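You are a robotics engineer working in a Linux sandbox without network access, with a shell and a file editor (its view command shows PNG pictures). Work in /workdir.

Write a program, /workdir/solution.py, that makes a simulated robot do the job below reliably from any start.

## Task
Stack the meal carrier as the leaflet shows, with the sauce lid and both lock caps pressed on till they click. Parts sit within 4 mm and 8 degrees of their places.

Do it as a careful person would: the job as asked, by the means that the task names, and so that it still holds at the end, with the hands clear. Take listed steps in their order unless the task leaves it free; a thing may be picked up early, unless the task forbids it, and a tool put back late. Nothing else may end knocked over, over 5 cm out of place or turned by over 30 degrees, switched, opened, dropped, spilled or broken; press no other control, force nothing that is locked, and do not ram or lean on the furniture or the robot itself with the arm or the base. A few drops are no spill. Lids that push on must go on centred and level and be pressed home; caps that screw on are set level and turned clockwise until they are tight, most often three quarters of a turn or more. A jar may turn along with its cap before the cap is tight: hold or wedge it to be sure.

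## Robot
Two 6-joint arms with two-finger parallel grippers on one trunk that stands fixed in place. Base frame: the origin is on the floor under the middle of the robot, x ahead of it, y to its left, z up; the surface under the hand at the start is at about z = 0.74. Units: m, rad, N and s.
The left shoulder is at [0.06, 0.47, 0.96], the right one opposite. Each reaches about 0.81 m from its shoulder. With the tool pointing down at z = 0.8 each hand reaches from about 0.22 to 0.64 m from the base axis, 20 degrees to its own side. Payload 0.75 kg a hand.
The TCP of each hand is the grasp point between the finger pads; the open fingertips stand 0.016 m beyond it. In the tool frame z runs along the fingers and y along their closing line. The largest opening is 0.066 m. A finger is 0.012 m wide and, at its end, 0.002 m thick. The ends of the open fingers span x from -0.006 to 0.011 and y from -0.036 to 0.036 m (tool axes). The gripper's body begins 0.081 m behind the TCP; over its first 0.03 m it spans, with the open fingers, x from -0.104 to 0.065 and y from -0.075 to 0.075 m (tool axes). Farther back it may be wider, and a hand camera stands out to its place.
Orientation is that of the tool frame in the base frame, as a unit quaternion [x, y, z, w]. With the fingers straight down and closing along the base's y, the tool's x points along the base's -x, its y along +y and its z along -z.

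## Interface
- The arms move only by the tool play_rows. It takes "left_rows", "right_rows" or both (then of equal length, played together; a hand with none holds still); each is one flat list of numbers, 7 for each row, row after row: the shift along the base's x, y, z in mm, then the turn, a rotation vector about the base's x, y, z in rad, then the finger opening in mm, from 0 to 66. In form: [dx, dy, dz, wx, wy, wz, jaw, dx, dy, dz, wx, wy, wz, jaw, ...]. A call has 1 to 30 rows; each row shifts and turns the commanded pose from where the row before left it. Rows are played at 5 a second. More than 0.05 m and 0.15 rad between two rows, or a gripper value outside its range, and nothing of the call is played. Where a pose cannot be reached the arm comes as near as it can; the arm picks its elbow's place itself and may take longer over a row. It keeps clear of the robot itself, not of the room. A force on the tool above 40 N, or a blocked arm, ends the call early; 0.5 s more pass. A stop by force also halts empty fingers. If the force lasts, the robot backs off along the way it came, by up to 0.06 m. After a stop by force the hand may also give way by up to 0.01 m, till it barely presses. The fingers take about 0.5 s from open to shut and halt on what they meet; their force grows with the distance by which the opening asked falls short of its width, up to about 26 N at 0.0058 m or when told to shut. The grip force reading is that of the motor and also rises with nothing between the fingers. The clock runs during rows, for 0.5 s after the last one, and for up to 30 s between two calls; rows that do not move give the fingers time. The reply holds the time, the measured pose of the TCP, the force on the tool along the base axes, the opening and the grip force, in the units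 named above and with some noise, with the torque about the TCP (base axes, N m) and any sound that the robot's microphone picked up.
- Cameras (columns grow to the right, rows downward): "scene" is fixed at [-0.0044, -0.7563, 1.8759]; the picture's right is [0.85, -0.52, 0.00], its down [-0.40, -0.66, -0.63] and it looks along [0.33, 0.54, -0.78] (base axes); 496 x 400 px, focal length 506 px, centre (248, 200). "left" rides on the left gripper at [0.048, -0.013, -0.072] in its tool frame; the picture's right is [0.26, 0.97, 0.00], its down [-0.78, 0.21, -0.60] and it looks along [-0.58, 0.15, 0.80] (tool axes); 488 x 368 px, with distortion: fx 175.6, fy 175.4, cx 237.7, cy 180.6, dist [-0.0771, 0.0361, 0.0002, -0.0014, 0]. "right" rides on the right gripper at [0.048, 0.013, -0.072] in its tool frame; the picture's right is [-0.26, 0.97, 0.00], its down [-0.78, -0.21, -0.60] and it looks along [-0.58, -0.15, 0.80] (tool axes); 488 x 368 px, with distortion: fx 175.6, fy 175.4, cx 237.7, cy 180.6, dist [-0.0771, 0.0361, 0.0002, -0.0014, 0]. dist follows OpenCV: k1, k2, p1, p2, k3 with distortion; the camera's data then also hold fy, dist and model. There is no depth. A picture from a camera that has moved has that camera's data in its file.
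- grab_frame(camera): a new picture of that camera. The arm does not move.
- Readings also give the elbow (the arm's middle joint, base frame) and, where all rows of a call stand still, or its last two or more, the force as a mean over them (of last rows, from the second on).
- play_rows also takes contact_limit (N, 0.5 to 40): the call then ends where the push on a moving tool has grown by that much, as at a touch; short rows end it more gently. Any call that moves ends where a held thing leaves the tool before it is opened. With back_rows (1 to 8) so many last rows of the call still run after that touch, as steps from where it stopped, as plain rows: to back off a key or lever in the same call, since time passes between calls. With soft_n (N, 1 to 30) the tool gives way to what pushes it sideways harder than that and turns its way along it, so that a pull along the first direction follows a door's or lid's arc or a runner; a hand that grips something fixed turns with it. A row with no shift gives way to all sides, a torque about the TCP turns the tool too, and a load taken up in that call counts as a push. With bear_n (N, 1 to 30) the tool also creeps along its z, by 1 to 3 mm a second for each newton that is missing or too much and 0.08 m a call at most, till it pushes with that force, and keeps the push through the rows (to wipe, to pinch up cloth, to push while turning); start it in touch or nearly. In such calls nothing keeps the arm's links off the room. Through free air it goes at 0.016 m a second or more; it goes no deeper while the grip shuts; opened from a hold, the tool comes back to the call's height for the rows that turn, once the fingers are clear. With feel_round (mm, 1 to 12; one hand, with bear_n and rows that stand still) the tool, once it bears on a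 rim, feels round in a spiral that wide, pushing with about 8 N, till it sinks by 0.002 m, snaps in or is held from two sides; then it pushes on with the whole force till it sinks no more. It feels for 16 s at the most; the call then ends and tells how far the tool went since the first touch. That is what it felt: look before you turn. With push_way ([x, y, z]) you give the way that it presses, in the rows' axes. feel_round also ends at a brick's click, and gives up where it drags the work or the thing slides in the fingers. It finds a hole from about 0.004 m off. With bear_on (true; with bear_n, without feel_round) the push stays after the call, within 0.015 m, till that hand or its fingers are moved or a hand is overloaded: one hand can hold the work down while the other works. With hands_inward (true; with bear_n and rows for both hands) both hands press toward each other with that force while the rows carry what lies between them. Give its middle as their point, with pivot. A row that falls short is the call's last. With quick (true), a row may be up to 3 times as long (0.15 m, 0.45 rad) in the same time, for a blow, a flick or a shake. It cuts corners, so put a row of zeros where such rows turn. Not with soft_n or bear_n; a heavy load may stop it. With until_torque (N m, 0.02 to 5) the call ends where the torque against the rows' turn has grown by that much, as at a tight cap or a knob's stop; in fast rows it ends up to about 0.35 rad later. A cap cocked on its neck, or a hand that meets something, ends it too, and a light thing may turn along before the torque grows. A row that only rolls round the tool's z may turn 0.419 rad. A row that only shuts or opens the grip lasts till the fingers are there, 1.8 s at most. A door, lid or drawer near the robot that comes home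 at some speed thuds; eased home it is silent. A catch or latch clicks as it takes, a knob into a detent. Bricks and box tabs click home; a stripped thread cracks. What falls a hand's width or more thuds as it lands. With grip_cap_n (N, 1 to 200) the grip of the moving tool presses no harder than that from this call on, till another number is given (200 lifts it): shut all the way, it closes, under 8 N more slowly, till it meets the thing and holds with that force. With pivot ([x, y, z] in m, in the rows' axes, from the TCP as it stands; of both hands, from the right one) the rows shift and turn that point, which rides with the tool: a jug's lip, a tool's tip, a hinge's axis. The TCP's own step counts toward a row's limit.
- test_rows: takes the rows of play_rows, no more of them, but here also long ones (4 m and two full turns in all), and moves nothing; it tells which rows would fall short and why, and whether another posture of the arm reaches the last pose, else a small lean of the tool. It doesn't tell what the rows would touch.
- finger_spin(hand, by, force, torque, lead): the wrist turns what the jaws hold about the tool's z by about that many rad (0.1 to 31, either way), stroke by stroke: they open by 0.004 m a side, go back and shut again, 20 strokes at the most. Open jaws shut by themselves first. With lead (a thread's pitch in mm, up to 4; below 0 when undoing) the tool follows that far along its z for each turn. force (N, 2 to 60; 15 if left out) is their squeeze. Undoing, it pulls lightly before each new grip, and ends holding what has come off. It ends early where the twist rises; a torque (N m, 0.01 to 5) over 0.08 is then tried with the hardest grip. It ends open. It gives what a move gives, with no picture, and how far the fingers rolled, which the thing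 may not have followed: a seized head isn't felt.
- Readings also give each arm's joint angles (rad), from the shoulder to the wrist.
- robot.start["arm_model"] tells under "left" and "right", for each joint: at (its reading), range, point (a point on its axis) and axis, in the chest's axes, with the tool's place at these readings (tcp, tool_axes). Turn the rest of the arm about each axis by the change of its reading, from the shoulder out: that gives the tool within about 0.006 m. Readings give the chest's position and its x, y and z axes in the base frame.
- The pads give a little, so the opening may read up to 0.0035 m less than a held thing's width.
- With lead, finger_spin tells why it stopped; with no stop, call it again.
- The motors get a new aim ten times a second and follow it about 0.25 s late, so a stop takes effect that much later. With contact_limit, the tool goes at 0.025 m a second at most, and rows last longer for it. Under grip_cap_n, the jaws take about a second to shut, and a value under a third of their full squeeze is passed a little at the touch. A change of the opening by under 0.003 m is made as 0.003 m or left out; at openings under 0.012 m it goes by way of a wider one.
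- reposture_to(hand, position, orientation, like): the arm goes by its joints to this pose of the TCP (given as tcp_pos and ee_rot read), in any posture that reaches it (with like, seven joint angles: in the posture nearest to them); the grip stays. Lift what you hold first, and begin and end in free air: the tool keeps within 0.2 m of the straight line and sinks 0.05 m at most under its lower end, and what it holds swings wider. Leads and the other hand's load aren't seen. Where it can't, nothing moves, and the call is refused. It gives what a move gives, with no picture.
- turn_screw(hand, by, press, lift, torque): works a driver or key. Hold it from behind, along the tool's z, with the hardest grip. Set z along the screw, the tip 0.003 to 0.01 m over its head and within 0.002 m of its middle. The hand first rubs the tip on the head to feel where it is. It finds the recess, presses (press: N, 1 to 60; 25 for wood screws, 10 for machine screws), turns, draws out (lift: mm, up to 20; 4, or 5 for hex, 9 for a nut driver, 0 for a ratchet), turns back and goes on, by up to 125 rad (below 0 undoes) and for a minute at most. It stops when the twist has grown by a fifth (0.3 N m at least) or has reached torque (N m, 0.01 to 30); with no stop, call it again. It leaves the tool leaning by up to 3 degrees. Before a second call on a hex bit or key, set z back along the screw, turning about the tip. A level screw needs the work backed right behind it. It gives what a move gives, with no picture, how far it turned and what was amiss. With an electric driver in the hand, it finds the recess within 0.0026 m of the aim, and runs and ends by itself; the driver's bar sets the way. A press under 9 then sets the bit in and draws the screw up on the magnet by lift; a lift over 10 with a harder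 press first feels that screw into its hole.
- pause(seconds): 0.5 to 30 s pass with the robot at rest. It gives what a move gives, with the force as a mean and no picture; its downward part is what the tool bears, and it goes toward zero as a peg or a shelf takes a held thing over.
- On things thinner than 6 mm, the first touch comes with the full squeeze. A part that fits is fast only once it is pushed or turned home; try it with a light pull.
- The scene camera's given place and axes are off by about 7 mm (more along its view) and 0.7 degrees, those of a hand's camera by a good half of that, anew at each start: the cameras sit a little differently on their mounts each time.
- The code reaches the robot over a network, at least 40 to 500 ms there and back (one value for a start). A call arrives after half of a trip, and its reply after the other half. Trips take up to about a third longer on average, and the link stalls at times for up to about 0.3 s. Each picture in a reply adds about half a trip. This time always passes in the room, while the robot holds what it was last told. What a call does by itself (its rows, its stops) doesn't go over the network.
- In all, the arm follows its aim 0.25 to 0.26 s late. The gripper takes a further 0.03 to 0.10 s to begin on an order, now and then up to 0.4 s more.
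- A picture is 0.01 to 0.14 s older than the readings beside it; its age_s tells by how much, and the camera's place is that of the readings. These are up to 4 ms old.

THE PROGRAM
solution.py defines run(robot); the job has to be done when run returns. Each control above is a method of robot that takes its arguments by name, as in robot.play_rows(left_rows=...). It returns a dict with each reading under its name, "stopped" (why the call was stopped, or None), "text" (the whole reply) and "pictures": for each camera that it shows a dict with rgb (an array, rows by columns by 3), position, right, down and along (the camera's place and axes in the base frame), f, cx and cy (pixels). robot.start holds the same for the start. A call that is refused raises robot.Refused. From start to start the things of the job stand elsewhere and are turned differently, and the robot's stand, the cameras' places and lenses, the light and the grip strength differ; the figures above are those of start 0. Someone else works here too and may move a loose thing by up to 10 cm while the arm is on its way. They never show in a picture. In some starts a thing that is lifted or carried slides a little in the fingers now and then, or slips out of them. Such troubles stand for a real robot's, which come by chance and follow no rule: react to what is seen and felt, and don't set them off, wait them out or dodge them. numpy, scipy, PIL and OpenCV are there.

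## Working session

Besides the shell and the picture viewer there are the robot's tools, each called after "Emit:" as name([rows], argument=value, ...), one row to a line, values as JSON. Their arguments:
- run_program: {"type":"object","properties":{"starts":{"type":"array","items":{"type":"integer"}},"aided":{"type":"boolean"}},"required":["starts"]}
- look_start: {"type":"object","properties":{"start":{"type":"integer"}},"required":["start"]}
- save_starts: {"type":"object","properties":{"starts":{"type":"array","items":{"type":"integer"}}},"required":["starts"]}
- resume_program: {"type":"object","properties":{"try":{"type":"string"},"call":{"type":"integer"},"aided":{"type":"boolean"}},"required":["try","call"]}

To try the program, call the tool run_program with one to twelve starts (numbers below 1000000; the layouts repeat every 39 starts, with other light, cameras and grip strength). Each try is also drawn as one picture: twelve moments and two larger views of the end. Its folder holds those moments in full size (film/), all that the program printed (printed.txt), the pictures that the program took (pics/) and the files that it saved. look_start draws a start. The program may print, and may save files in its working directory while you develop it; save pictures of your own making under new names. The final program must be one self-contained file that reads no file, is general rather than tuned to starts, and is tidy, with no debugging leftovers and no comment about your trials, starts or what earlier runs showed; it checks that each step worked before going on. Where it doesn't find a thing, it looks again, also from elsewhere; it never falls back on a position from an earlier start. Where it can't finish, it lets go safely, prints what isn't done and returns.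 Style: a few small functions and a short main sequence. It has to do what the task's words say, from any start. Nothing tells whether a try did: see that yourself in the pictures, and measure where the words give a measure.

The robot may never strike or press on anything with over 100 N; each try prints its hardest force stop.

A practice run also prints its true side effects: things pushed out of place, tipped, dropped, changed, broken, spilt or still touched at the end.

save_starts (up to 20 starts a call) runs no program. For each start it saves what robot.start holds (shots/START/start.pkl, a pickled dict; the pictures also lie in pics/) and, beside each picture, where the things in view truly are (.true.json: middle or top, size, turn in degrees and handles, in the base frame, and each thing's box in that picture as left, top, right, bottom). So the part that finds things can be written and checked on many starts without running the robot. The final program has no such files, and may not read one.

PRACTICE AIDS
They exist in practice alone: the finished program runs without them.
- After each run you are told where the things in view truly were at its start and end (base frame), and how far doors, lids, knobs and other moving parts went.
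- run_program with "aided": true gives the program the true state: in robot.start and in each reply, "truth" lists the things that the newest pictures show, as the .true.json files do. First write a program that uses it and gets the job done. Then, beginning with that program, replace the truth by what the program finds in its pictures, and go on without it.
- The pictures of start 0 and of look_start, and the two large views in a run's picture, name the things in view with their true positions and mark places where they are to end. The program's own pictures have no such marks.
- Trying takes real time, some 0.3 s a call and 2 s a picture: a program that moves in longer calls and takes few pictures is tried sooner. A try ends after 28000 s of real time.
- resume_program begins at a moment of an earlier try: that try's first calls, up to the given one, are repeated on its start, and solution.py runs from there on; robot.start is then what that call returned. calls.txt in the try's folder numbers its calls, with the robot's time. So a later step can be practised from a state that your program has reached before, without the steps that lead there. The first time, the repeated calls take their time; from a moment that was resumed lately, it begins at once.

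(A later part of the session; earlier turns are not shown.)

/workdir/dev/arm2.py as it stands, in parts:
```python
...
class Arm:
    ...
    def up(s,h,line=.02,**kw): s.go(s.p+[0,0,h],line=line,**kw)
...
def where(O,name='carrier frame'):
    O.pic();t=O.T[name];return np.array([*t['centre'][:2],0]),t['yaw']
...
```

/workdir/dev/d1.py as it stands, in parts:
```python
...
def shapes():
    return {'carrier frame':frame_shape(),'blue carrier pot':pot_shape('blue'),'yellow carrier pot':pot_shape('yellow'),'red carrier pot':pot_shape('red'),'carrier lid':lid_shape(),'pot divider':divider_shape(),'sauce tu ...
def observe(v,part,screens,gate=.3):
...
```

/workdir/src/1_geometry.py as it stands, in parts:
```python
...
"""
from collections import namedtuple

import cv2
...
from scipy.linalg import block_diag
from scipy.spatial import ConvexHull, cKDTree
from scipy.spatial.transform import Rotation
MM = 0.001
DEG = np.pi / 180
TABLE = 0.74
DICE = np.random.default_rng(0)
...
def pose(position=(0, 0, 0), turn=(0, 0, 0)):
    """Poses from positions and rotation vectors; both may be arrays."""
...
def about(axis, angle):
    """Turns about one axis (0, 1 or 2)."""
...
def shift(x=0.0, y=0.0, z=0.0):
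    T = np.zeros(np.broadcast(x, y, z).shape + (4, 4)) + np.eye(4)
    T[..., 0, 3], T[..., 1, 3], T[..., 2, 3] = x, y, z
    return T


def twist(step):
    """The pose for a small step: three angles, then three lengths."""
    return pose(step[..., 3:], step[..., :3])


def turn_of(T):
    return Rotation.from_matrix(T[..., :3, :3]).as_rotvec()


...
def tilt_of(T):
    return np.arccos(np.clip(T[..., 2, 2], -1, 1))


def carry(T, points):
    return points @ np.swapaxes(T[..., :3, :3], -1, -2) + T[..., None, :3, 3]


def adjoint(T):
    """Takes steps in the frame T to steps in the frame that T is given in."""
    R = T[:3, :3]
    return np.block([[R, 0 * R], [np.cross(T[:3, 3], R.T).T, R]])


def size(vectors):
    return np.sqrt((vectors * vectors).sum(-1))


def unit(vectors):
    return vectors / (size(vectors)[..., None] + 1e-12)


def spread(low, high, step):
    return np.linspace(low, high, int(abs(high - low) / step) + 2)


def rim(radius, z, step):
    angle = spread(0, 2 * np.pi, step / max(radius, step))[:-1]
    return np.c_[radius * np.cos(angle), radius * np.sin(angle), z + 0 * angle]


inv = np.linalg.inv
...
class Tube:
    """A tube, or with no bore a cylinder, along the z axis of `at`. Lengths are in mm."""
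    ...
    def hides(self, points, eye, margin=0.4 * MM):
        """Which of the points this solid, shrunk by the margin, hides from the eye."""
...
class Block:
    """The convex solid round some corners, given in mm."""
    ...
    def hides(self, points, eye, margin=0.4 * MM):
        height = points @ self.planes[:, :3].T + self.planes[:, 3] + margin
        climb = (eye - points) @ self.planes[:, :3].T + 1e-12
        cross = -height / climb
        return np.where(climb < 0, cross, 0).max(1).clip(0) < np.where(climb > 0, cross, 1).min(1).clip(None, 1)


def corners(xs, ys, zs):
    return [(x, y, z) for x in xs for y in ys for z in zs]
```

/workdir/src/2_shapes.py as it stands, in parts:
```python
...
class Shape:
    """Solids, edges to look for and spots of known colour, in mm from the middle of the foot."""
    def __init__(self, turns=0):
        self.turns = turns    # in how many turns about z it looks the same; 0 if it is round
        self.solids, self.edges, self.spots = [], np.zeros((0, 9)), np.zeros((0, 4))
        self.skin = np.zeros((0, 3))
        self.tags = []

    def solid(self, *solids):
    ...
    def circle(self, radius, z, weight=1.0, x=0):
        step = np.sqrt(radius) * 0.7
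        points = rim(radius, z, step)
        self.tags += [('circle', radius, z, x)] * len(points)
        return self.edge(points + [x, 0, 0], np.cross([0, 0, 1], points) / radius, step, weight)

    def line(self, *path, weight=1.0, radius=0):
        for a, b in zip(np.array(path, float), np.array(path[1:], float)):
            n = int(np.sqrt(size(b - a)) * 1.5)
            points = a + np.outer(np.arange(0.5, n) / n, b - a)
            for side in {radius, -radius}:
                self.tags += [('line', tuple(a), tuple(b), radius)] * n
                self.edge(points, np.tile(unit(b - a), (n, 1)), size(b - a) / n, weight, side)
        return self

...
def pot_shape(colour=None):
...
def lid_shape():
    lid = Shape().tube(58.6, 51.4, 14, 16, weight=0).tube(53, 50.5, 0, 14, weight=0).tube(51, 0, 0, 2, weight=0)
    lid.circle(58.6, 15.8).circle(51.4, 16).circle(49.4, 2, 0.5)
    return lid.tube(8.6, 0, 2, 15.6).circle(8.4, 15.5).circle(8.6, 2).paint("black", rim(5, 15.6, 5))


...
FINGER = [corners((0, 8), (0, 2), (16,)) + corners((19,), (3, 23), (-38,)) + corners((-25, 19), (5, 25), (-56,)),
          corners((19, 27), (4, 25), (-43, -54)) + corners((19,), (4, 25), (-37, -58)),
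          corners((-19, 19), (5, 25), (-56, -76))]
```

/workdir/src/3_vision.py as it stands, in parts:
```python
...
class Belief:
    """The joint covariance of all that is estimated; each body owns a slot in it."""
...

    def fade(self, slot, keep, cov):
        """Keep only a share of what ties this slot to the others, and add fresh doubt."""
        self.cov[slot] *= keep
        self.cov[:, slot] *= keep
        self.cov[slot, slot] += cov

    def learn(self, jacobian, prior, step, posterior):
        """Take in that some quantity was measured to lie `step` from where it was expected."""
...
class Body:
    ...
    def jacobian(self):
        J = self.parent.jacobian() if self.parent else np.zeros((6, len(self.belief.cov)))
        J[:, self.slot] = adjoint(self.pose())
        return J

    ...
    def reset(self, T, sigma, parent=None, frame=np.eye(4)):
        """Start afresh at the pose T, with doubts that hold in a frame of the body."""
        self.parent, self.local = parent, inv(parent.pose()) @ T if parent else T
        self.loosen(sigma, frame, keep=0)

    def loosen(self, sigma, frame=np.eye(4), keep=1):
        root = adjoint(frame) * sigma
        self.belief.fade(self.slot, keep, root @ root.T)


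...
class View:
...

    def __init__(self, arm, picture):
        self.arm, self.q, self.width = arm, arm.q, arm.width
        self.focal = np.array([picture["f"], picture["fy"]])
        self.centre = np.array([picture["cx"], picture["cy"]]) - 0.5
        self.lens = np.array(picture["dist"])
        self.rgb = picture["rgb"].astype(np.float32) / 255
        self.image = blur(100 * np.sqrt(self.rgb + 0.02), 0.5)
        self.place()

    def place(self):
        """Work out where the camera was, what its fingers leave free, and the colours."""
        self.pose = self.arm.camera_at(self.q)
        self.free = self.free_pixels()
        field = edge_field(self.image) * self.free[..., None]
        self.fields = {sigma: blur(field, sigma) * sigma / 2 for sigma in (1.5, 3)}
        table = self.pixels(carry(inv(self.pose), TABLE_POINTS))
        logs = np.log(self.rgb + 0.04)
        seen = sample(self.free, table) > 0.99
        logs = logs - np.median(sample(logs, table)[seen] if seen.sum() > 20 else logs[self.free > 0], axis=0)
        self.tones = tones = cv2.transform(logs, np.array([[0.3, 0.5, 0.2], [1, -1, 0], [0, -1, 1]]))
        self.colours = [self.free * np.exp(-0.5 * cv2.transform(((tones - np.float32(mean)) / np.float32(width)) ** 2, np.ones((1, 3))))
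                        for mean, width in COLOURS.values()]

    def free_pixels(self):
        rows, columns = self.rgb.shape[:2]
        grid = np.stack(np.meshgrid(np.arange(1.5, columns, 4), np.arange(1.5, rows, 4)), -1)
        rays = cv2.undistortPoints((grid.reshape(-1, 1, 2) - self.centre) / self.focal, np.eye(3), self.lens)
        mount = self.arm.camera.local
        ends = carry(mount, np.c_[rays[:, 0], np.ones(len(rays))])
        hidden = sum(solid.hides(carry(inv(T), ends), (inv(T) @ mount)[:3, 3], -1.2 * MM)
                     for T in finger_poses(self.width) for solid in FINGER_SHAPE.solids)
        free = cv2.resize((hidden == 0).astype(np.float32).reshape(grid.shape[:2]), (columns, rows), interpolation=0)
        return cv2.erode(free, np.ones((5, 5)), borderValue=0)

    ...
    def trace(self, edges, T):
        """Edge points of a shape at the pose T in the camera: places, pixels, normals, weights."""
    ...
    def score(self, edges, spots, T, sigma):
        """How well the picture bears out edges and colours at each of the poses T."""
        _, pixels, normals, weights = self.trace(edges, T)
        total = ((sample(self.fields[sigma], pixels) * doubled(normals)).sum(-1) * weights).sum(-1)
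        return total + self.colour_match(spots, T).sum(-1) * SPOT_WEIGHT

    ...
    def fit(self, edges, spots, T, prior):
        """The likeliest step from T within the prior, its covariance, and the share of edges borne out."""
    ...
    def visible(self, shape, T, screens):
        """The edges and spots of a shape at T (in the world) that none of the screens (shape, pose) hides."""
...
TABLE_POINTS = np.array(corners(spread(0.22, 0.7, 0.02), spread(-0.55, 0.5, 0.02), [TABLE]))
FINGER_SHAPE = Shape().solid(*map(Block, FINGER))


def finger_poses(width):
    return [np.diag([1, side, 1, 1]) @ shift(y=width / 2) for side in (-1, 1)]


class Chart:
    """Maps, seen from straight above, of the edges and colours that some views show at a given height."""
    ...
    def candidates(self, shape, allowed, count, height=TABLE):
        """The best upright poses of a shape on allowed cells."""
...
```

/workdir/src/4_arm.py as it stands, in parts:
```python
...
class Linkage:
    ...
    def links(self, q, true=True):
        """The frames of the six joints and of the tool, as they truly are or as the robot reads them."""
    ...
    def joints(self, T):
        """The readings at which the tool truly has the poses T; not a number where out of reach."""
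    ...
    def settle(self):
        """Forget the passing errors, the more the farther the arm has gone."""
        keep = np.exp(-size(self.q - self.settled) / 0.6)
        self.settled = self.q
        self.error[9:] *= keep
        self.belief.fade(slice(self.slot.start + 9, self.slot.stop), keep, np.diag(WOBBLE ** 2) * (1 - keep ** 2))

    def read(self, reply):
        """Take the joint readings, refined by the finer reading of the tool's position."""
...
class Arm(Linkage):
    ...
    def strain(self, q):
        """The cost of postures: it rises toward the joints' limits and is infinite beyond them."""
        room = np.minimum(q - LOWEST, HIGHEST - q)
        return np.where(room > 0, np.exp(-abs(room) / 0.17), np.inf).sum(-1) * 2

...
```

View /workdir/v/b.png

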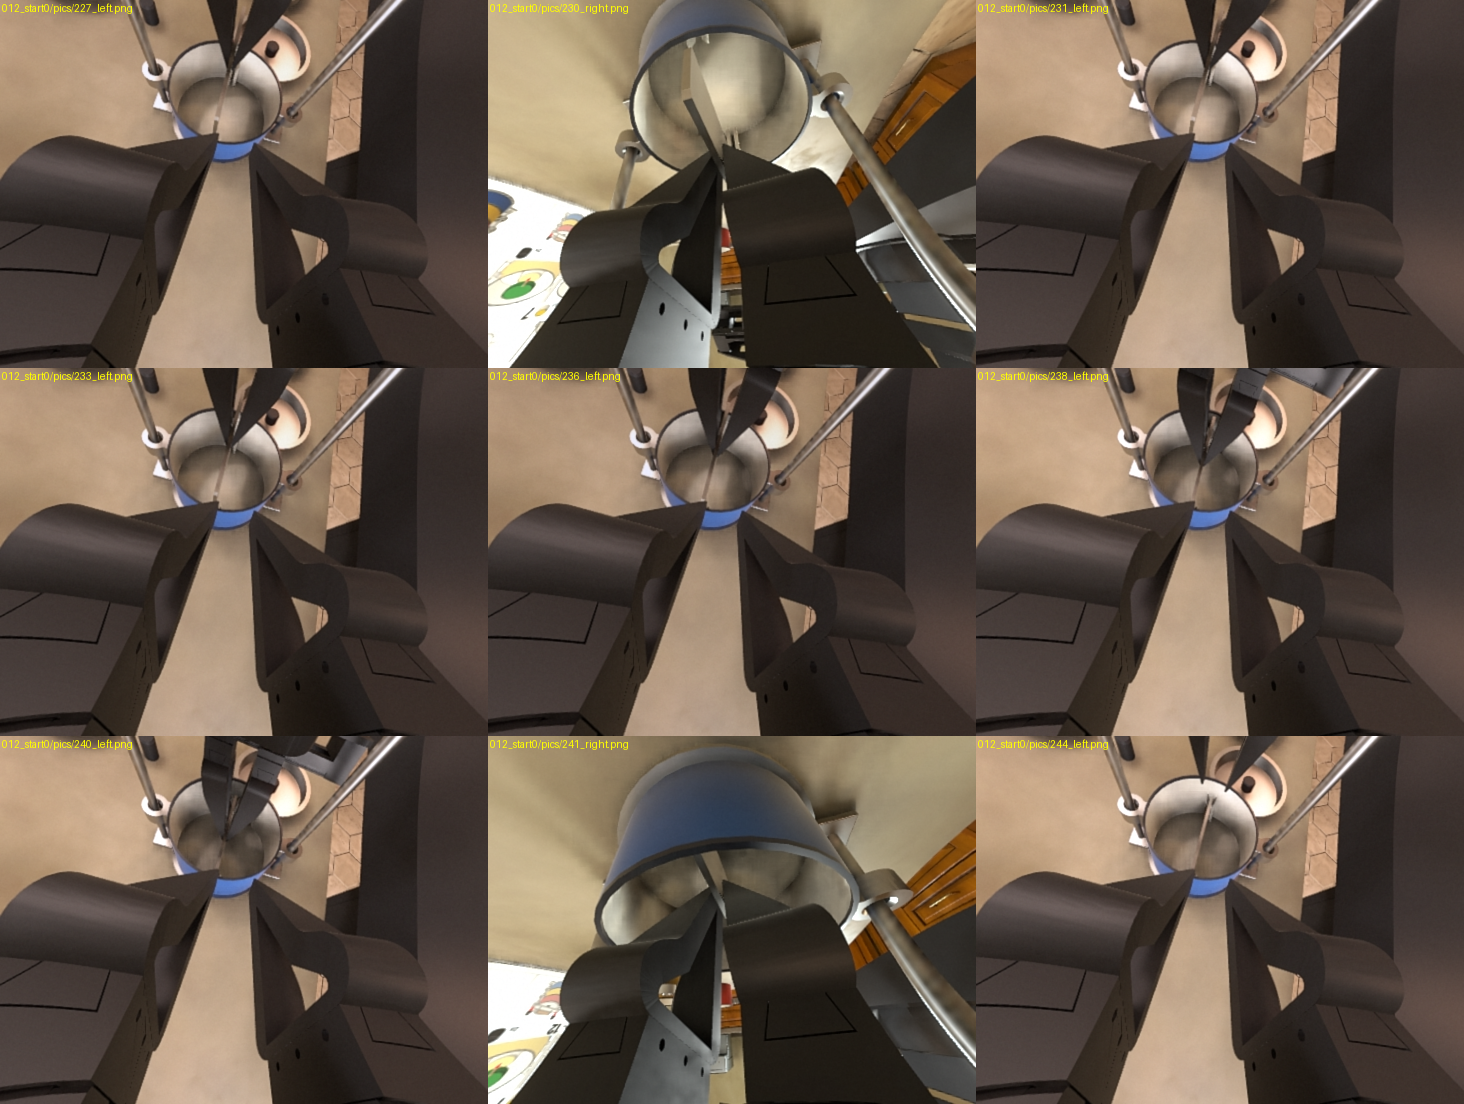

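```bash
cd /workdir; python - <<'E'
p='src/2_shapes.py';s=open(p).read()
s=s.replace("        self.tags = []\n","").replace("        self.tags += [('circle', radius, z, x)] * len(points)\n","").replace("                self.tags += [('line', tuple(a), tuple(b), radius)] * n\n","")
s+='''GRIPPER = [corners((-17, 17), (-75, 75), (-75, -98)), corners((-104, 0), (-21, 21), (-81, -130)),
           corners((20, 66), (-35, 35), (-62, -110)), corners((-33, 33), (-36, 36), (-98, -215))]


@functools.cache
def hand_shape(opening, whole=True):
    """A gripper in its tool frame, or just its fingers, at an opening in whole mm."""
    fingers = [Block((np.array(hull) + [0, opening / 2, 0]) * [1, side, 1], 5) for hull in FINGER for side in (-1, 1)]
    return Shape().solid(*fingers, *(Block(hull, 8) for hull in GRIPPER if whole))
'''
open(p,'w').write(s)
p='src/1_geometry.py';s=open(p).read()
s=s.replace("from collections import namedtuple\n","import functools\nfrom collections import namedtuple\n").replace("from scipy.spatial import ConvexHull","from scipy.sparse.csgraph import dijkstra\nfrom scipy.spatial import ConvexHull")
open(p,'w').write(s)
p='src/3_vision.py';s=open(p).read()
s=s.replace('''FINGER_SHAPE = Shape().solid(*map(Block, FINGER))


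def finger_poses(width):
    return [np.diag([1, side, 1, 1]) @ shift(y=width / 2) for side in (-1, 1)]
''','')
s=s.replace('''        hidden = sum(solid.hides(carry(inv(T), ends), (inv(T) @ mount)[:3, 3], -1.2 * MM)
                     for T in finger_poses(self.width) for solid in FINGER_SHAPE.solids)
''','''        hidden = sum(solid.hides(ends, mount[:3, 3], -1.2 * MM) for solid in hand_shape(self.opening, False).solids)
''')
s=s.replace('''    def __init__(self, arm, picture):
        self.arm, self.q, self.width = arm, arm.q, arm.width
''','''    def __init__(self, arm, picture, screens=()):
        self.arm, self.q, self.opening, self.screens = arm, arm.q, round(arm.width / MM), list(screens)
''')
s=s.replace("self.tones = tones =","tones =")
open(p,'w').write(s)
E
cat > src/5_world.py <<'E'


# ---------------------------------------------------------------- the things on the table

Hold = namedtuple("Hold", "grips pads width opening leans")


def hold(places, tilts, width, opening, depth=4.5, leans=(0,)):
    """How to take a part. A place is where the pads meet it, `depth` mm from their tips, y being the closing line."""
    pads = shift(2.5 * MM, 0, (16 - depth) * MM)
    ways = about(2, np.array([[0], [np.pi]])) @ about(1, np.pi - np.array(tilts) * DEG) @ inv(pads)
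    grips = (places[:, None] @ ways.reshape(-1, 4, 4)).reshape(-1, 4, 4)
    return Hold(grips, pads, width * MM, opening, pads @ about(0, np.array(leans) * DEG) @ inv(pads))


class Part(Body):
    def __init__(self, belief, name, shape, radius, hold):
        super().__init__(belief, np.eye(4), np.zeros(6))
        self.name, self.shape, self.radius, self.hold = name, shape, radius, hold
        self.known = False

    def doubt(self, tilt, yaw, side, height):
        return doubt(tilt, yaw * bool(self.shape.turns), side, height)

    def skin(self):
        return carry(self.pose(), self.shape.skin)

    def covers(self, points):
        """Which points lie over the part's outline."""
        local = carry(inv(self.pose()), points)[..., :2]
        if self.shape.turns == 1:
            return (abs(local) < abs(self.shape.skin[:, :2]).max(0)).all(-1)
        return size(local) < self.radius

    def rides_on(self, other):
        return self is other or isinstance(self.parent, Part) and self.parent.rides_on(other)


class World:
    def __init__(self):
        self.belief = Belief()
        self.parts = []

    def add(self, name, shape, radius, hold=None):
        self.parts.append(Part(self.belief, name, shape, radius * MM, hold))
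        return self.parts[-1]

    def others(self, without=None):
        """The parts that have been found, but for one and whatever it carries."""
        return [part for part in self.parts if part.known and not part.rides_on(without)]

    def screens(self, without=None):
        return [(part.shape, part.pose()) for part in self.others(without)]

    def observe(self, view, part, screens, least):
        """Match one part in the view and, if it fits, learn from it. None if too little of it is in sight."""
        view.pose, T = view.arm.camera.pose(), part.pose()
        if not view.covers(T):
            return None
        edges, spots = view.visible(part.shape, T, screens + view.screens)
        relative = inv(view.pose) @ T
        if len(edges) < 12 or view.trace(edges, relative)[3].sum() < 10:
            return None
        H = adjoint(inv(T)) @ (part.jacobian() - view.arm.camera.jacobian())
        prior = H @ self.belief.cov @ H.T + np.diag(doubt(0.2, 0.2, 0.3, 0.3) ** 2)
        match = view.fit(edges, spots, relative, prior)
        if match.quality > least:
            self.belief.learn(H, prior, match.step, match.cov)
        return match

    def update(self, view, parts, least=0.35):
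        """Match the parts in the view, the largest in the picture first."""
        def extent(part):
            return view.trace(view.visible(part.shape, part.pose(), [])[0], inv(view.pose) @ part.pose())[3].sum()

        now, view.arm.q = view.arm.q, view.q
        view.arm.settle()
        view.place()
        matches = {part: self.observe(view, part, self.screens(), least) for part in sorted(parts, key=extent)[::-1]}
        view.place()
        view.arm.q = now
        return matches

    def vacant(self, part, points):
        """Which of these places on the table no other part takes up."""
        taken = [other.covers(points) for other in self.others(part) if other.name != "board"]
        return ~np.any(taken + [np.zeros(points.shape[:-1], bool)], axis=0)

    def polish(self, shape, views, poses, sigma):
        """The best pose near the given ones, by random search over several views."""
        edges = shape.edges[::len(shape.edges) // 100 + 1]
        for scale, fineness in ((1, 3), (0.6, 1.5), (0.3, 1.5)):
            poses = poses[np.arange(240) % len(poses)]
            steps = twist(DICE.normal(size=(240, 6)) * sigma * scale)
            places = shift(*poses[:, :3, 3].T)
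            poses = places @ steps @ inv(places) @ poses
            scores = sum(view.score(edges, shape.spots, inv(view.pose) @ poses, fineness) for view in views)
            poses = poses[np.argsort(-scores)[:6]]
        return poses[0]

    def rate(self, part, views, T):
        """The share of the part's outline that the views bear out at the pose T."""
        screens = self.screens(part) + [(part.shape, T)]
        support, weight = 0, 12
        for view in views:
            edges, spots = view.visible(part.shape, T, screens + view.screens)
            if len(edges) > 10:
                match = view.fit(edges, spots, inv(view.pose) @ T, np.diag(doubt(0.3, 0.5, 0.6, 0.6) ** 2))
                support, weight = support + match.quality * match.weight, weight + match.weight
        return support / weight

    def rests(self, part, T):
        """The ways in which the part may rest near T: poses to start from, their spread and their odds."""
        turn = 0.003 / size(part.shape.edges[:, :2]).max() / DEG
        round_about = about(2, spread(0, 2 * np.pi, 3 * DEG))
        upright = T @ round_about if part.name == "frame" else T[None]
        ring = T[:3, 3] + rim(part.radius + 0.012, 0, 0.01)
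        boarded = sum(other.covers(ring).mean() for other in self.others(part) if other.name == "board")
        if boarded < 1:
            yield upright, part.doubt(0, turn, 2.5, 0), 1
        if boarded > 0.3:
            yield shift(z=0.009) @ upright, part.doubt(0, turn, 3.5, 0), 1
        if 0 < boarded < 1 and part.radius < 0.03:
            yield shift(z=0.005) @ upright, doubt(10, 0, 3, 2), 0.9
        if part.name == "lock cap":
            yield shift(z=0.0097 + 0.009 * (boarded == 1)) @ T @ round_about @ LYING, doubt(0, 5, 3, 0), 0.9

    def search(self, part, chart, count=5):
        """The part's best pose on the chart, and its rating."""
        results = [(0, None)]
        for T in chart.candidates(part.shape, lambda cells: self.vacant(part, cells), count):
            views = [view for view in chart.views if view.covers(T)]
            for poses, sigma, odds in self.rests(part, T):
                best = self.polish(part.shape, views, poses, sigma)
                results.append((odds * self.rate(part, views, best), best))
        return max(results, key=lambda result: result[0])

    def calibrate(self, views):
        """A first calibration of both arms, on whatever pots and lids each picture shows."""
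        start, parts, self.parts = self.belief.cov.copy(), self.parts, []
        for view in views:
            self.update(view, self.others(), 0.4)
            chart = Chart([view])
            for shape in (lid_shape(), pot_shape()):
                for T in chart.candidates(shape, lambda cells: self.vacant(None, cells), 4):
                    if size(T[:3, 3] - view.pose[:3, 3]) < 0.55 and self.vacant(None, T[None, :3, 3])[0]:
                        mark = self.add("mark", shape, 100)
                        mark.reset(T, doubt(0.1, 0, 15, 0.2))
                        match = self.observe(view, mark, [(shape, T)], 0.5)
                        mark.known = bool(match and match.quality > 0.5)
                        if not mark.known:
                            self.belief.dismiss(self.parts.pop())
        self.replay(views, start)
        while self.parts:
            self.belief.dismiss(self.parts.pop())
        self.parts = parts

    def replay(self, views, start):
        """Go through the views again, starting from the present estimates but with the first doubts."""
        self.belief.cov[:] = 0
        self.belief.cov[:len(start), :len(start)] = start
        for part in self.others():
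            part.loosen(part.doubt(0.1, 3, 5, 0.2))
        for view in views:
            self.update(view, self.others())


LYING = about(1, 90 * DEG) @ shift(z=-0.0105)
E
python - <<'E'
p='/workdir/src/3_vision.py';s=open(p).read()
s=s.replace('''    def fade(self, slot, keep, cov):''','''    def dismiss(self, body):
        """Forget the body that was enrolled last."""
        self.bodies.remove(body)
        self.cov = self.cov[:body.slot.start, :body.slot.start]

    def fade(self, slot, keep, cov):''')
open(p,'w').write(s)
E
cat > src/6_planner.py <<'E'


# ---------------------------------------------------------------- finding room for the arms

SLEEVE = Tube(32, 0, 0, 300, step=16).skin
BACK = shift(z=-0.07)       # from a grip, back along the fingers
LIFT = shift(z=0.04)


def arm_skin(arm, q, hand):
    """Points on the hand (given in the tool's frame) and on the forearm, for the joint readings q."""
    frames = arm.links(q)
    return np.concatenate([carry(frames[-1], hand), carry(frames[2], SLEEVE)], axis=-2)


def loaded_hand(arm):
    """Points on the gripper and on what it holds, in the tool's frame."""
    hand = hand_shape(round(arm.width / MM if arm.held else arm.jaw)).skin
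    return np.vstack([hand, carry(arm.held.local, arm.held.shape.skin[::2])]) if arm.held else hand


class Room:
    """What an arm has to keep clear of: some points, the table, the trunk and the unseen far corner."""

    def __init__(self, clouds):
        self.tree = cKDTree(np.vstack(clouds), balanced_tree=False, compact_nodes=False)

    def gaps(self, points):
        x, y, z = np.moveaxis(points, -1, 0)
        return np.min([self.tree.query(points, distance_upper_bound=0.035)[0].clip(None, 0.035), z - TABLE,
                       np.maximum(x - 0.12, np.maximum(z - 1, abs(y) - 0.25)), np.maximum(0.72 - x, y + 0.58)], axis=0)

    def crowding(self, arm, q, opening):
        """The cost of how near things come at these postures; fingertips may come nearer than the rest."""
        hand = hand_shape(opening).skin
        hand = hand[hand[:, 2] < 0.008]
        leeway = np.r_[np.interp(hand[:, 2], [-0.06, 0], [1, 1.7]), np.ones(len(SLEEVE))]
        gap = (self.gaps(arm_skin(arm, q, hand)) * leeway).min()
        return 8 * max(0, 1 - gap / 0.022) ** 2 if gap > 0.0065 else np.inf

    def passable(self, arm, hand, ends, gaps, margin):
        """Whether the way between two postures keeps the margin, or at least gains room away from its ends."""
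        travel = size(np.diff(arm_skin(arm, np.linspace(*ends, 5), hand[::40]), axis=0)).sum(0).max()
        shares = spread(0, 1, 0.012 / (travel + 1e-9))
        need = np.minimum(gaps[0] + 0.1 * travel * shares, gaps[1] + 0.1 * travel * (1 - shares)).clip(None, margin)
        q = ends[0] + shares[:, None] * (ends[1] - ends[0])
        if arm.held:
            tilts = tilt_of(arm.links(q)[-1] @ arm.held.local)
            if tilts.max() > max(tilts[[0, -1]]) + 20 * DEG:
                return False
        return all((self.gaps(arm_skin(arm, q[i::4], hand)).min(1) > need[i::4] - 0.003).all()
                   for i in range(min(4, len(q))))

    def route(self, arm, goal, margin):
        """Postures that lead to the goal, by a lazily checked road map. None if there are none."""
        hand, ends = loaded_hand(arm), np.array([arm.q, goal])
        gaps = self.gaps(arm_skin(arm, ends, hand)).min(1)
        if self.passable(arm, hand, ends, gaps, margin):
            return [goal]
        nodes = waypoints(arm, ends)
        room = self.gaps(arm_skin(arm, nodes, hand[::3])).min(1)
        nodes, gaps = np.vstack([ends, nodes[room > margin]]), np.r_[gaps, room[room > margin]]
        lengths, checked = size((nodes[:, None] - nodes) * [1, 1.2, 0.8, 0.4, 0.4, 0.3]) + 0.05, set()
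        for _ in range(200):
            before, path = dijkstra(lengths, indices=0, return_predecessors=True)[1], [1]
            if before[1] < 0:
                return None
            while path[0]:
                path.insert(0, before[path[0]])
            for edge in zip(path, path[1:]):
                if edge not in checked and not self.passable(arm, hand, nodes[[*edge]], gaps[[*edge]], margin):
                    lengths[edge] = np.inf
                    break
                checked.add(edge)
            else:
                return list(nodes[path[1:]])
        return None


def waypoints(arm, ends, count=90):
    """Postures above, and a little beside, the direct way between two postures."""
    T = arm.links(ends[0] + DICE.uniform(-0.5, 1.5, (600, 1)).clip(0, 1) * (ends[1] - ends[0]))[-1]
    inward = unit((arm.shoulder - T[:, :3, 3]) * [1, 1, 0]) * DICE.uniform(0, 0.15, (600, 1))
    aside = (inward + DICE.normal(0, 0.04, (600, 3))) * DICE.uniform(-0.3, 1, (600, 1)).clip(0)
    T[:, :3, 3] += aside + DICE.uniform(0, 0.27, (600, 1)) * [0, 0, 1]
    q = arm.joints(T)
    return q[np.isfinite(arm.strain(q)) & (T[:, 2, 3] < 1.12)][:count]


def cheapest(costs, extra):
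    """The index with the least cost plus extra cost, where the extra is dear to work out and never negative."""
    best, least = None, np.inf
    for index in zip(*np.unravel_index(np.argsort(costs, axis=None), costs.shape)):
        if not costs[index] < least:
            break
        total = costs[index] + extra(*index)
        if total < least:
            best, least = index, total
    return best


def effort(arm, T):
    """The cost of runs of tool poses (along the last axis but two) for the arm, from its joints and its tilt."""
    q = arm.joints(T)
    unbroken = (abs(np.diff(q, axis=-2)) < 1.2).all((-1, -2))
    return np.where(unbroken, arm.strain(q).max(-1), np.inf) + (tilt_of(-T[..., 0, :, :]) / (42 * DEG)) ** 2


Plan = namedtuple("Plan", "arm grip reach course")


def choose(arms, world, part, courses, prices=0):
    """The best arm and grip to take the part with, and the best of the courses (runs of its poses) to give it."""
    grips, leans = part.hold.grips, part.hold.leans
    takes = part.pose() @ grips[:, None] @ leans
    takes = np.stack([takes, takes @ BACK @ shift(z=0.035), takes @ BACK, LIFT @ takes], axis=2)
    puts = courses[:, None] @ grips[:, None]
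    puts = np.concatenate([puts, puts[:, :, -1:] @ np.array([BACK @ shift(z=0.035), BACK])], axis=2)
    taking = np.array([effort(arm, takes) + size(turn_of(leans)) / (2 * DEG) for arm in arms])
    costs = taking.min(-1)[:, None] + np.array([effort(arm, puts) for arm in arms]) + prices
    rooms = [Room([other.skin() for other in world.others(without)]) for without in (None, part)]
    known = {}

    def crowding(a, stage, T):
        key = a, stage, (T[[0, -1]].round(3) + 0.0).tobytes()
        if key not in known:
            known[key] = rooms[stage].crowding(arms[a], arms[a].joints(T), part.hold.opening)
        return known[key]

    def extra(a, course, grip):
        first = crowding(a, 0, takes[grip, taking[a, grip].argmin(), :3])
        return first if first == np.inf else first + crowding(a, 1, puts[course, grip])

    best = cheapest(costs, extra)
    if best is None:
        return None
    a, course, grip = best
    return Plan(arms[a], grips[grip], grips[grip] @ leans[taking[a, grip].argmin()], course)


def vantage(arm, room, points, screens, ranges, shun=None):
    """A posture in which the arm's camera sees the points, if it can from another side than the place `shun`."""
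    spot = (points.min(0) + points.max(0)) / 2
    bearing, dip, distance, roll = (grid.ravel() for grid in np.meshgrid(
        np.arange(0, 360, 20) * DEG, np.array([25, 38, 51, 64, 77]) * DEG, ranges, np.array([0, 140, 180, 220]) * DEG))
    sights = shift(*spot) @ about(2, bearing) @ about(1, 90 * DEG + dip) @ shift(z=-distance)
    q = arm.joints(sights @ about(2, roll) @ about(1, 9 * DEG) @ shift(*-arm.camera.local[:3, 3]))
    costs = arm.strain(q) + ((dip - 46 * DEG) / (25 * DEG)) ** 2 + (distance - ranges[0]) / 0.06 + np.sin(roll) ** 2
    if shun is not None:
        costs += 4 * (sights[:, :3, 2] @ unit(spot - shun)).clip(0) ** 2

    def extra(i):
        if room.gaps(arm_skin(arm, q[i], hand_shape(66).skin)).min() < 0.026:
            return np.inf
        hidden = [solid.hides(carry(inv(T), points), carry(inv(T), sights[i, None, :3, 3])[0])
                  for shape, T in screens for solid in shape.solids]
        return 5 * np.any(hidden, axis=0).mean() if hidden else 0

    best = cheapest(costs, extra)
    return None if best is None else q[best]
E
```

```text
(no output)
```

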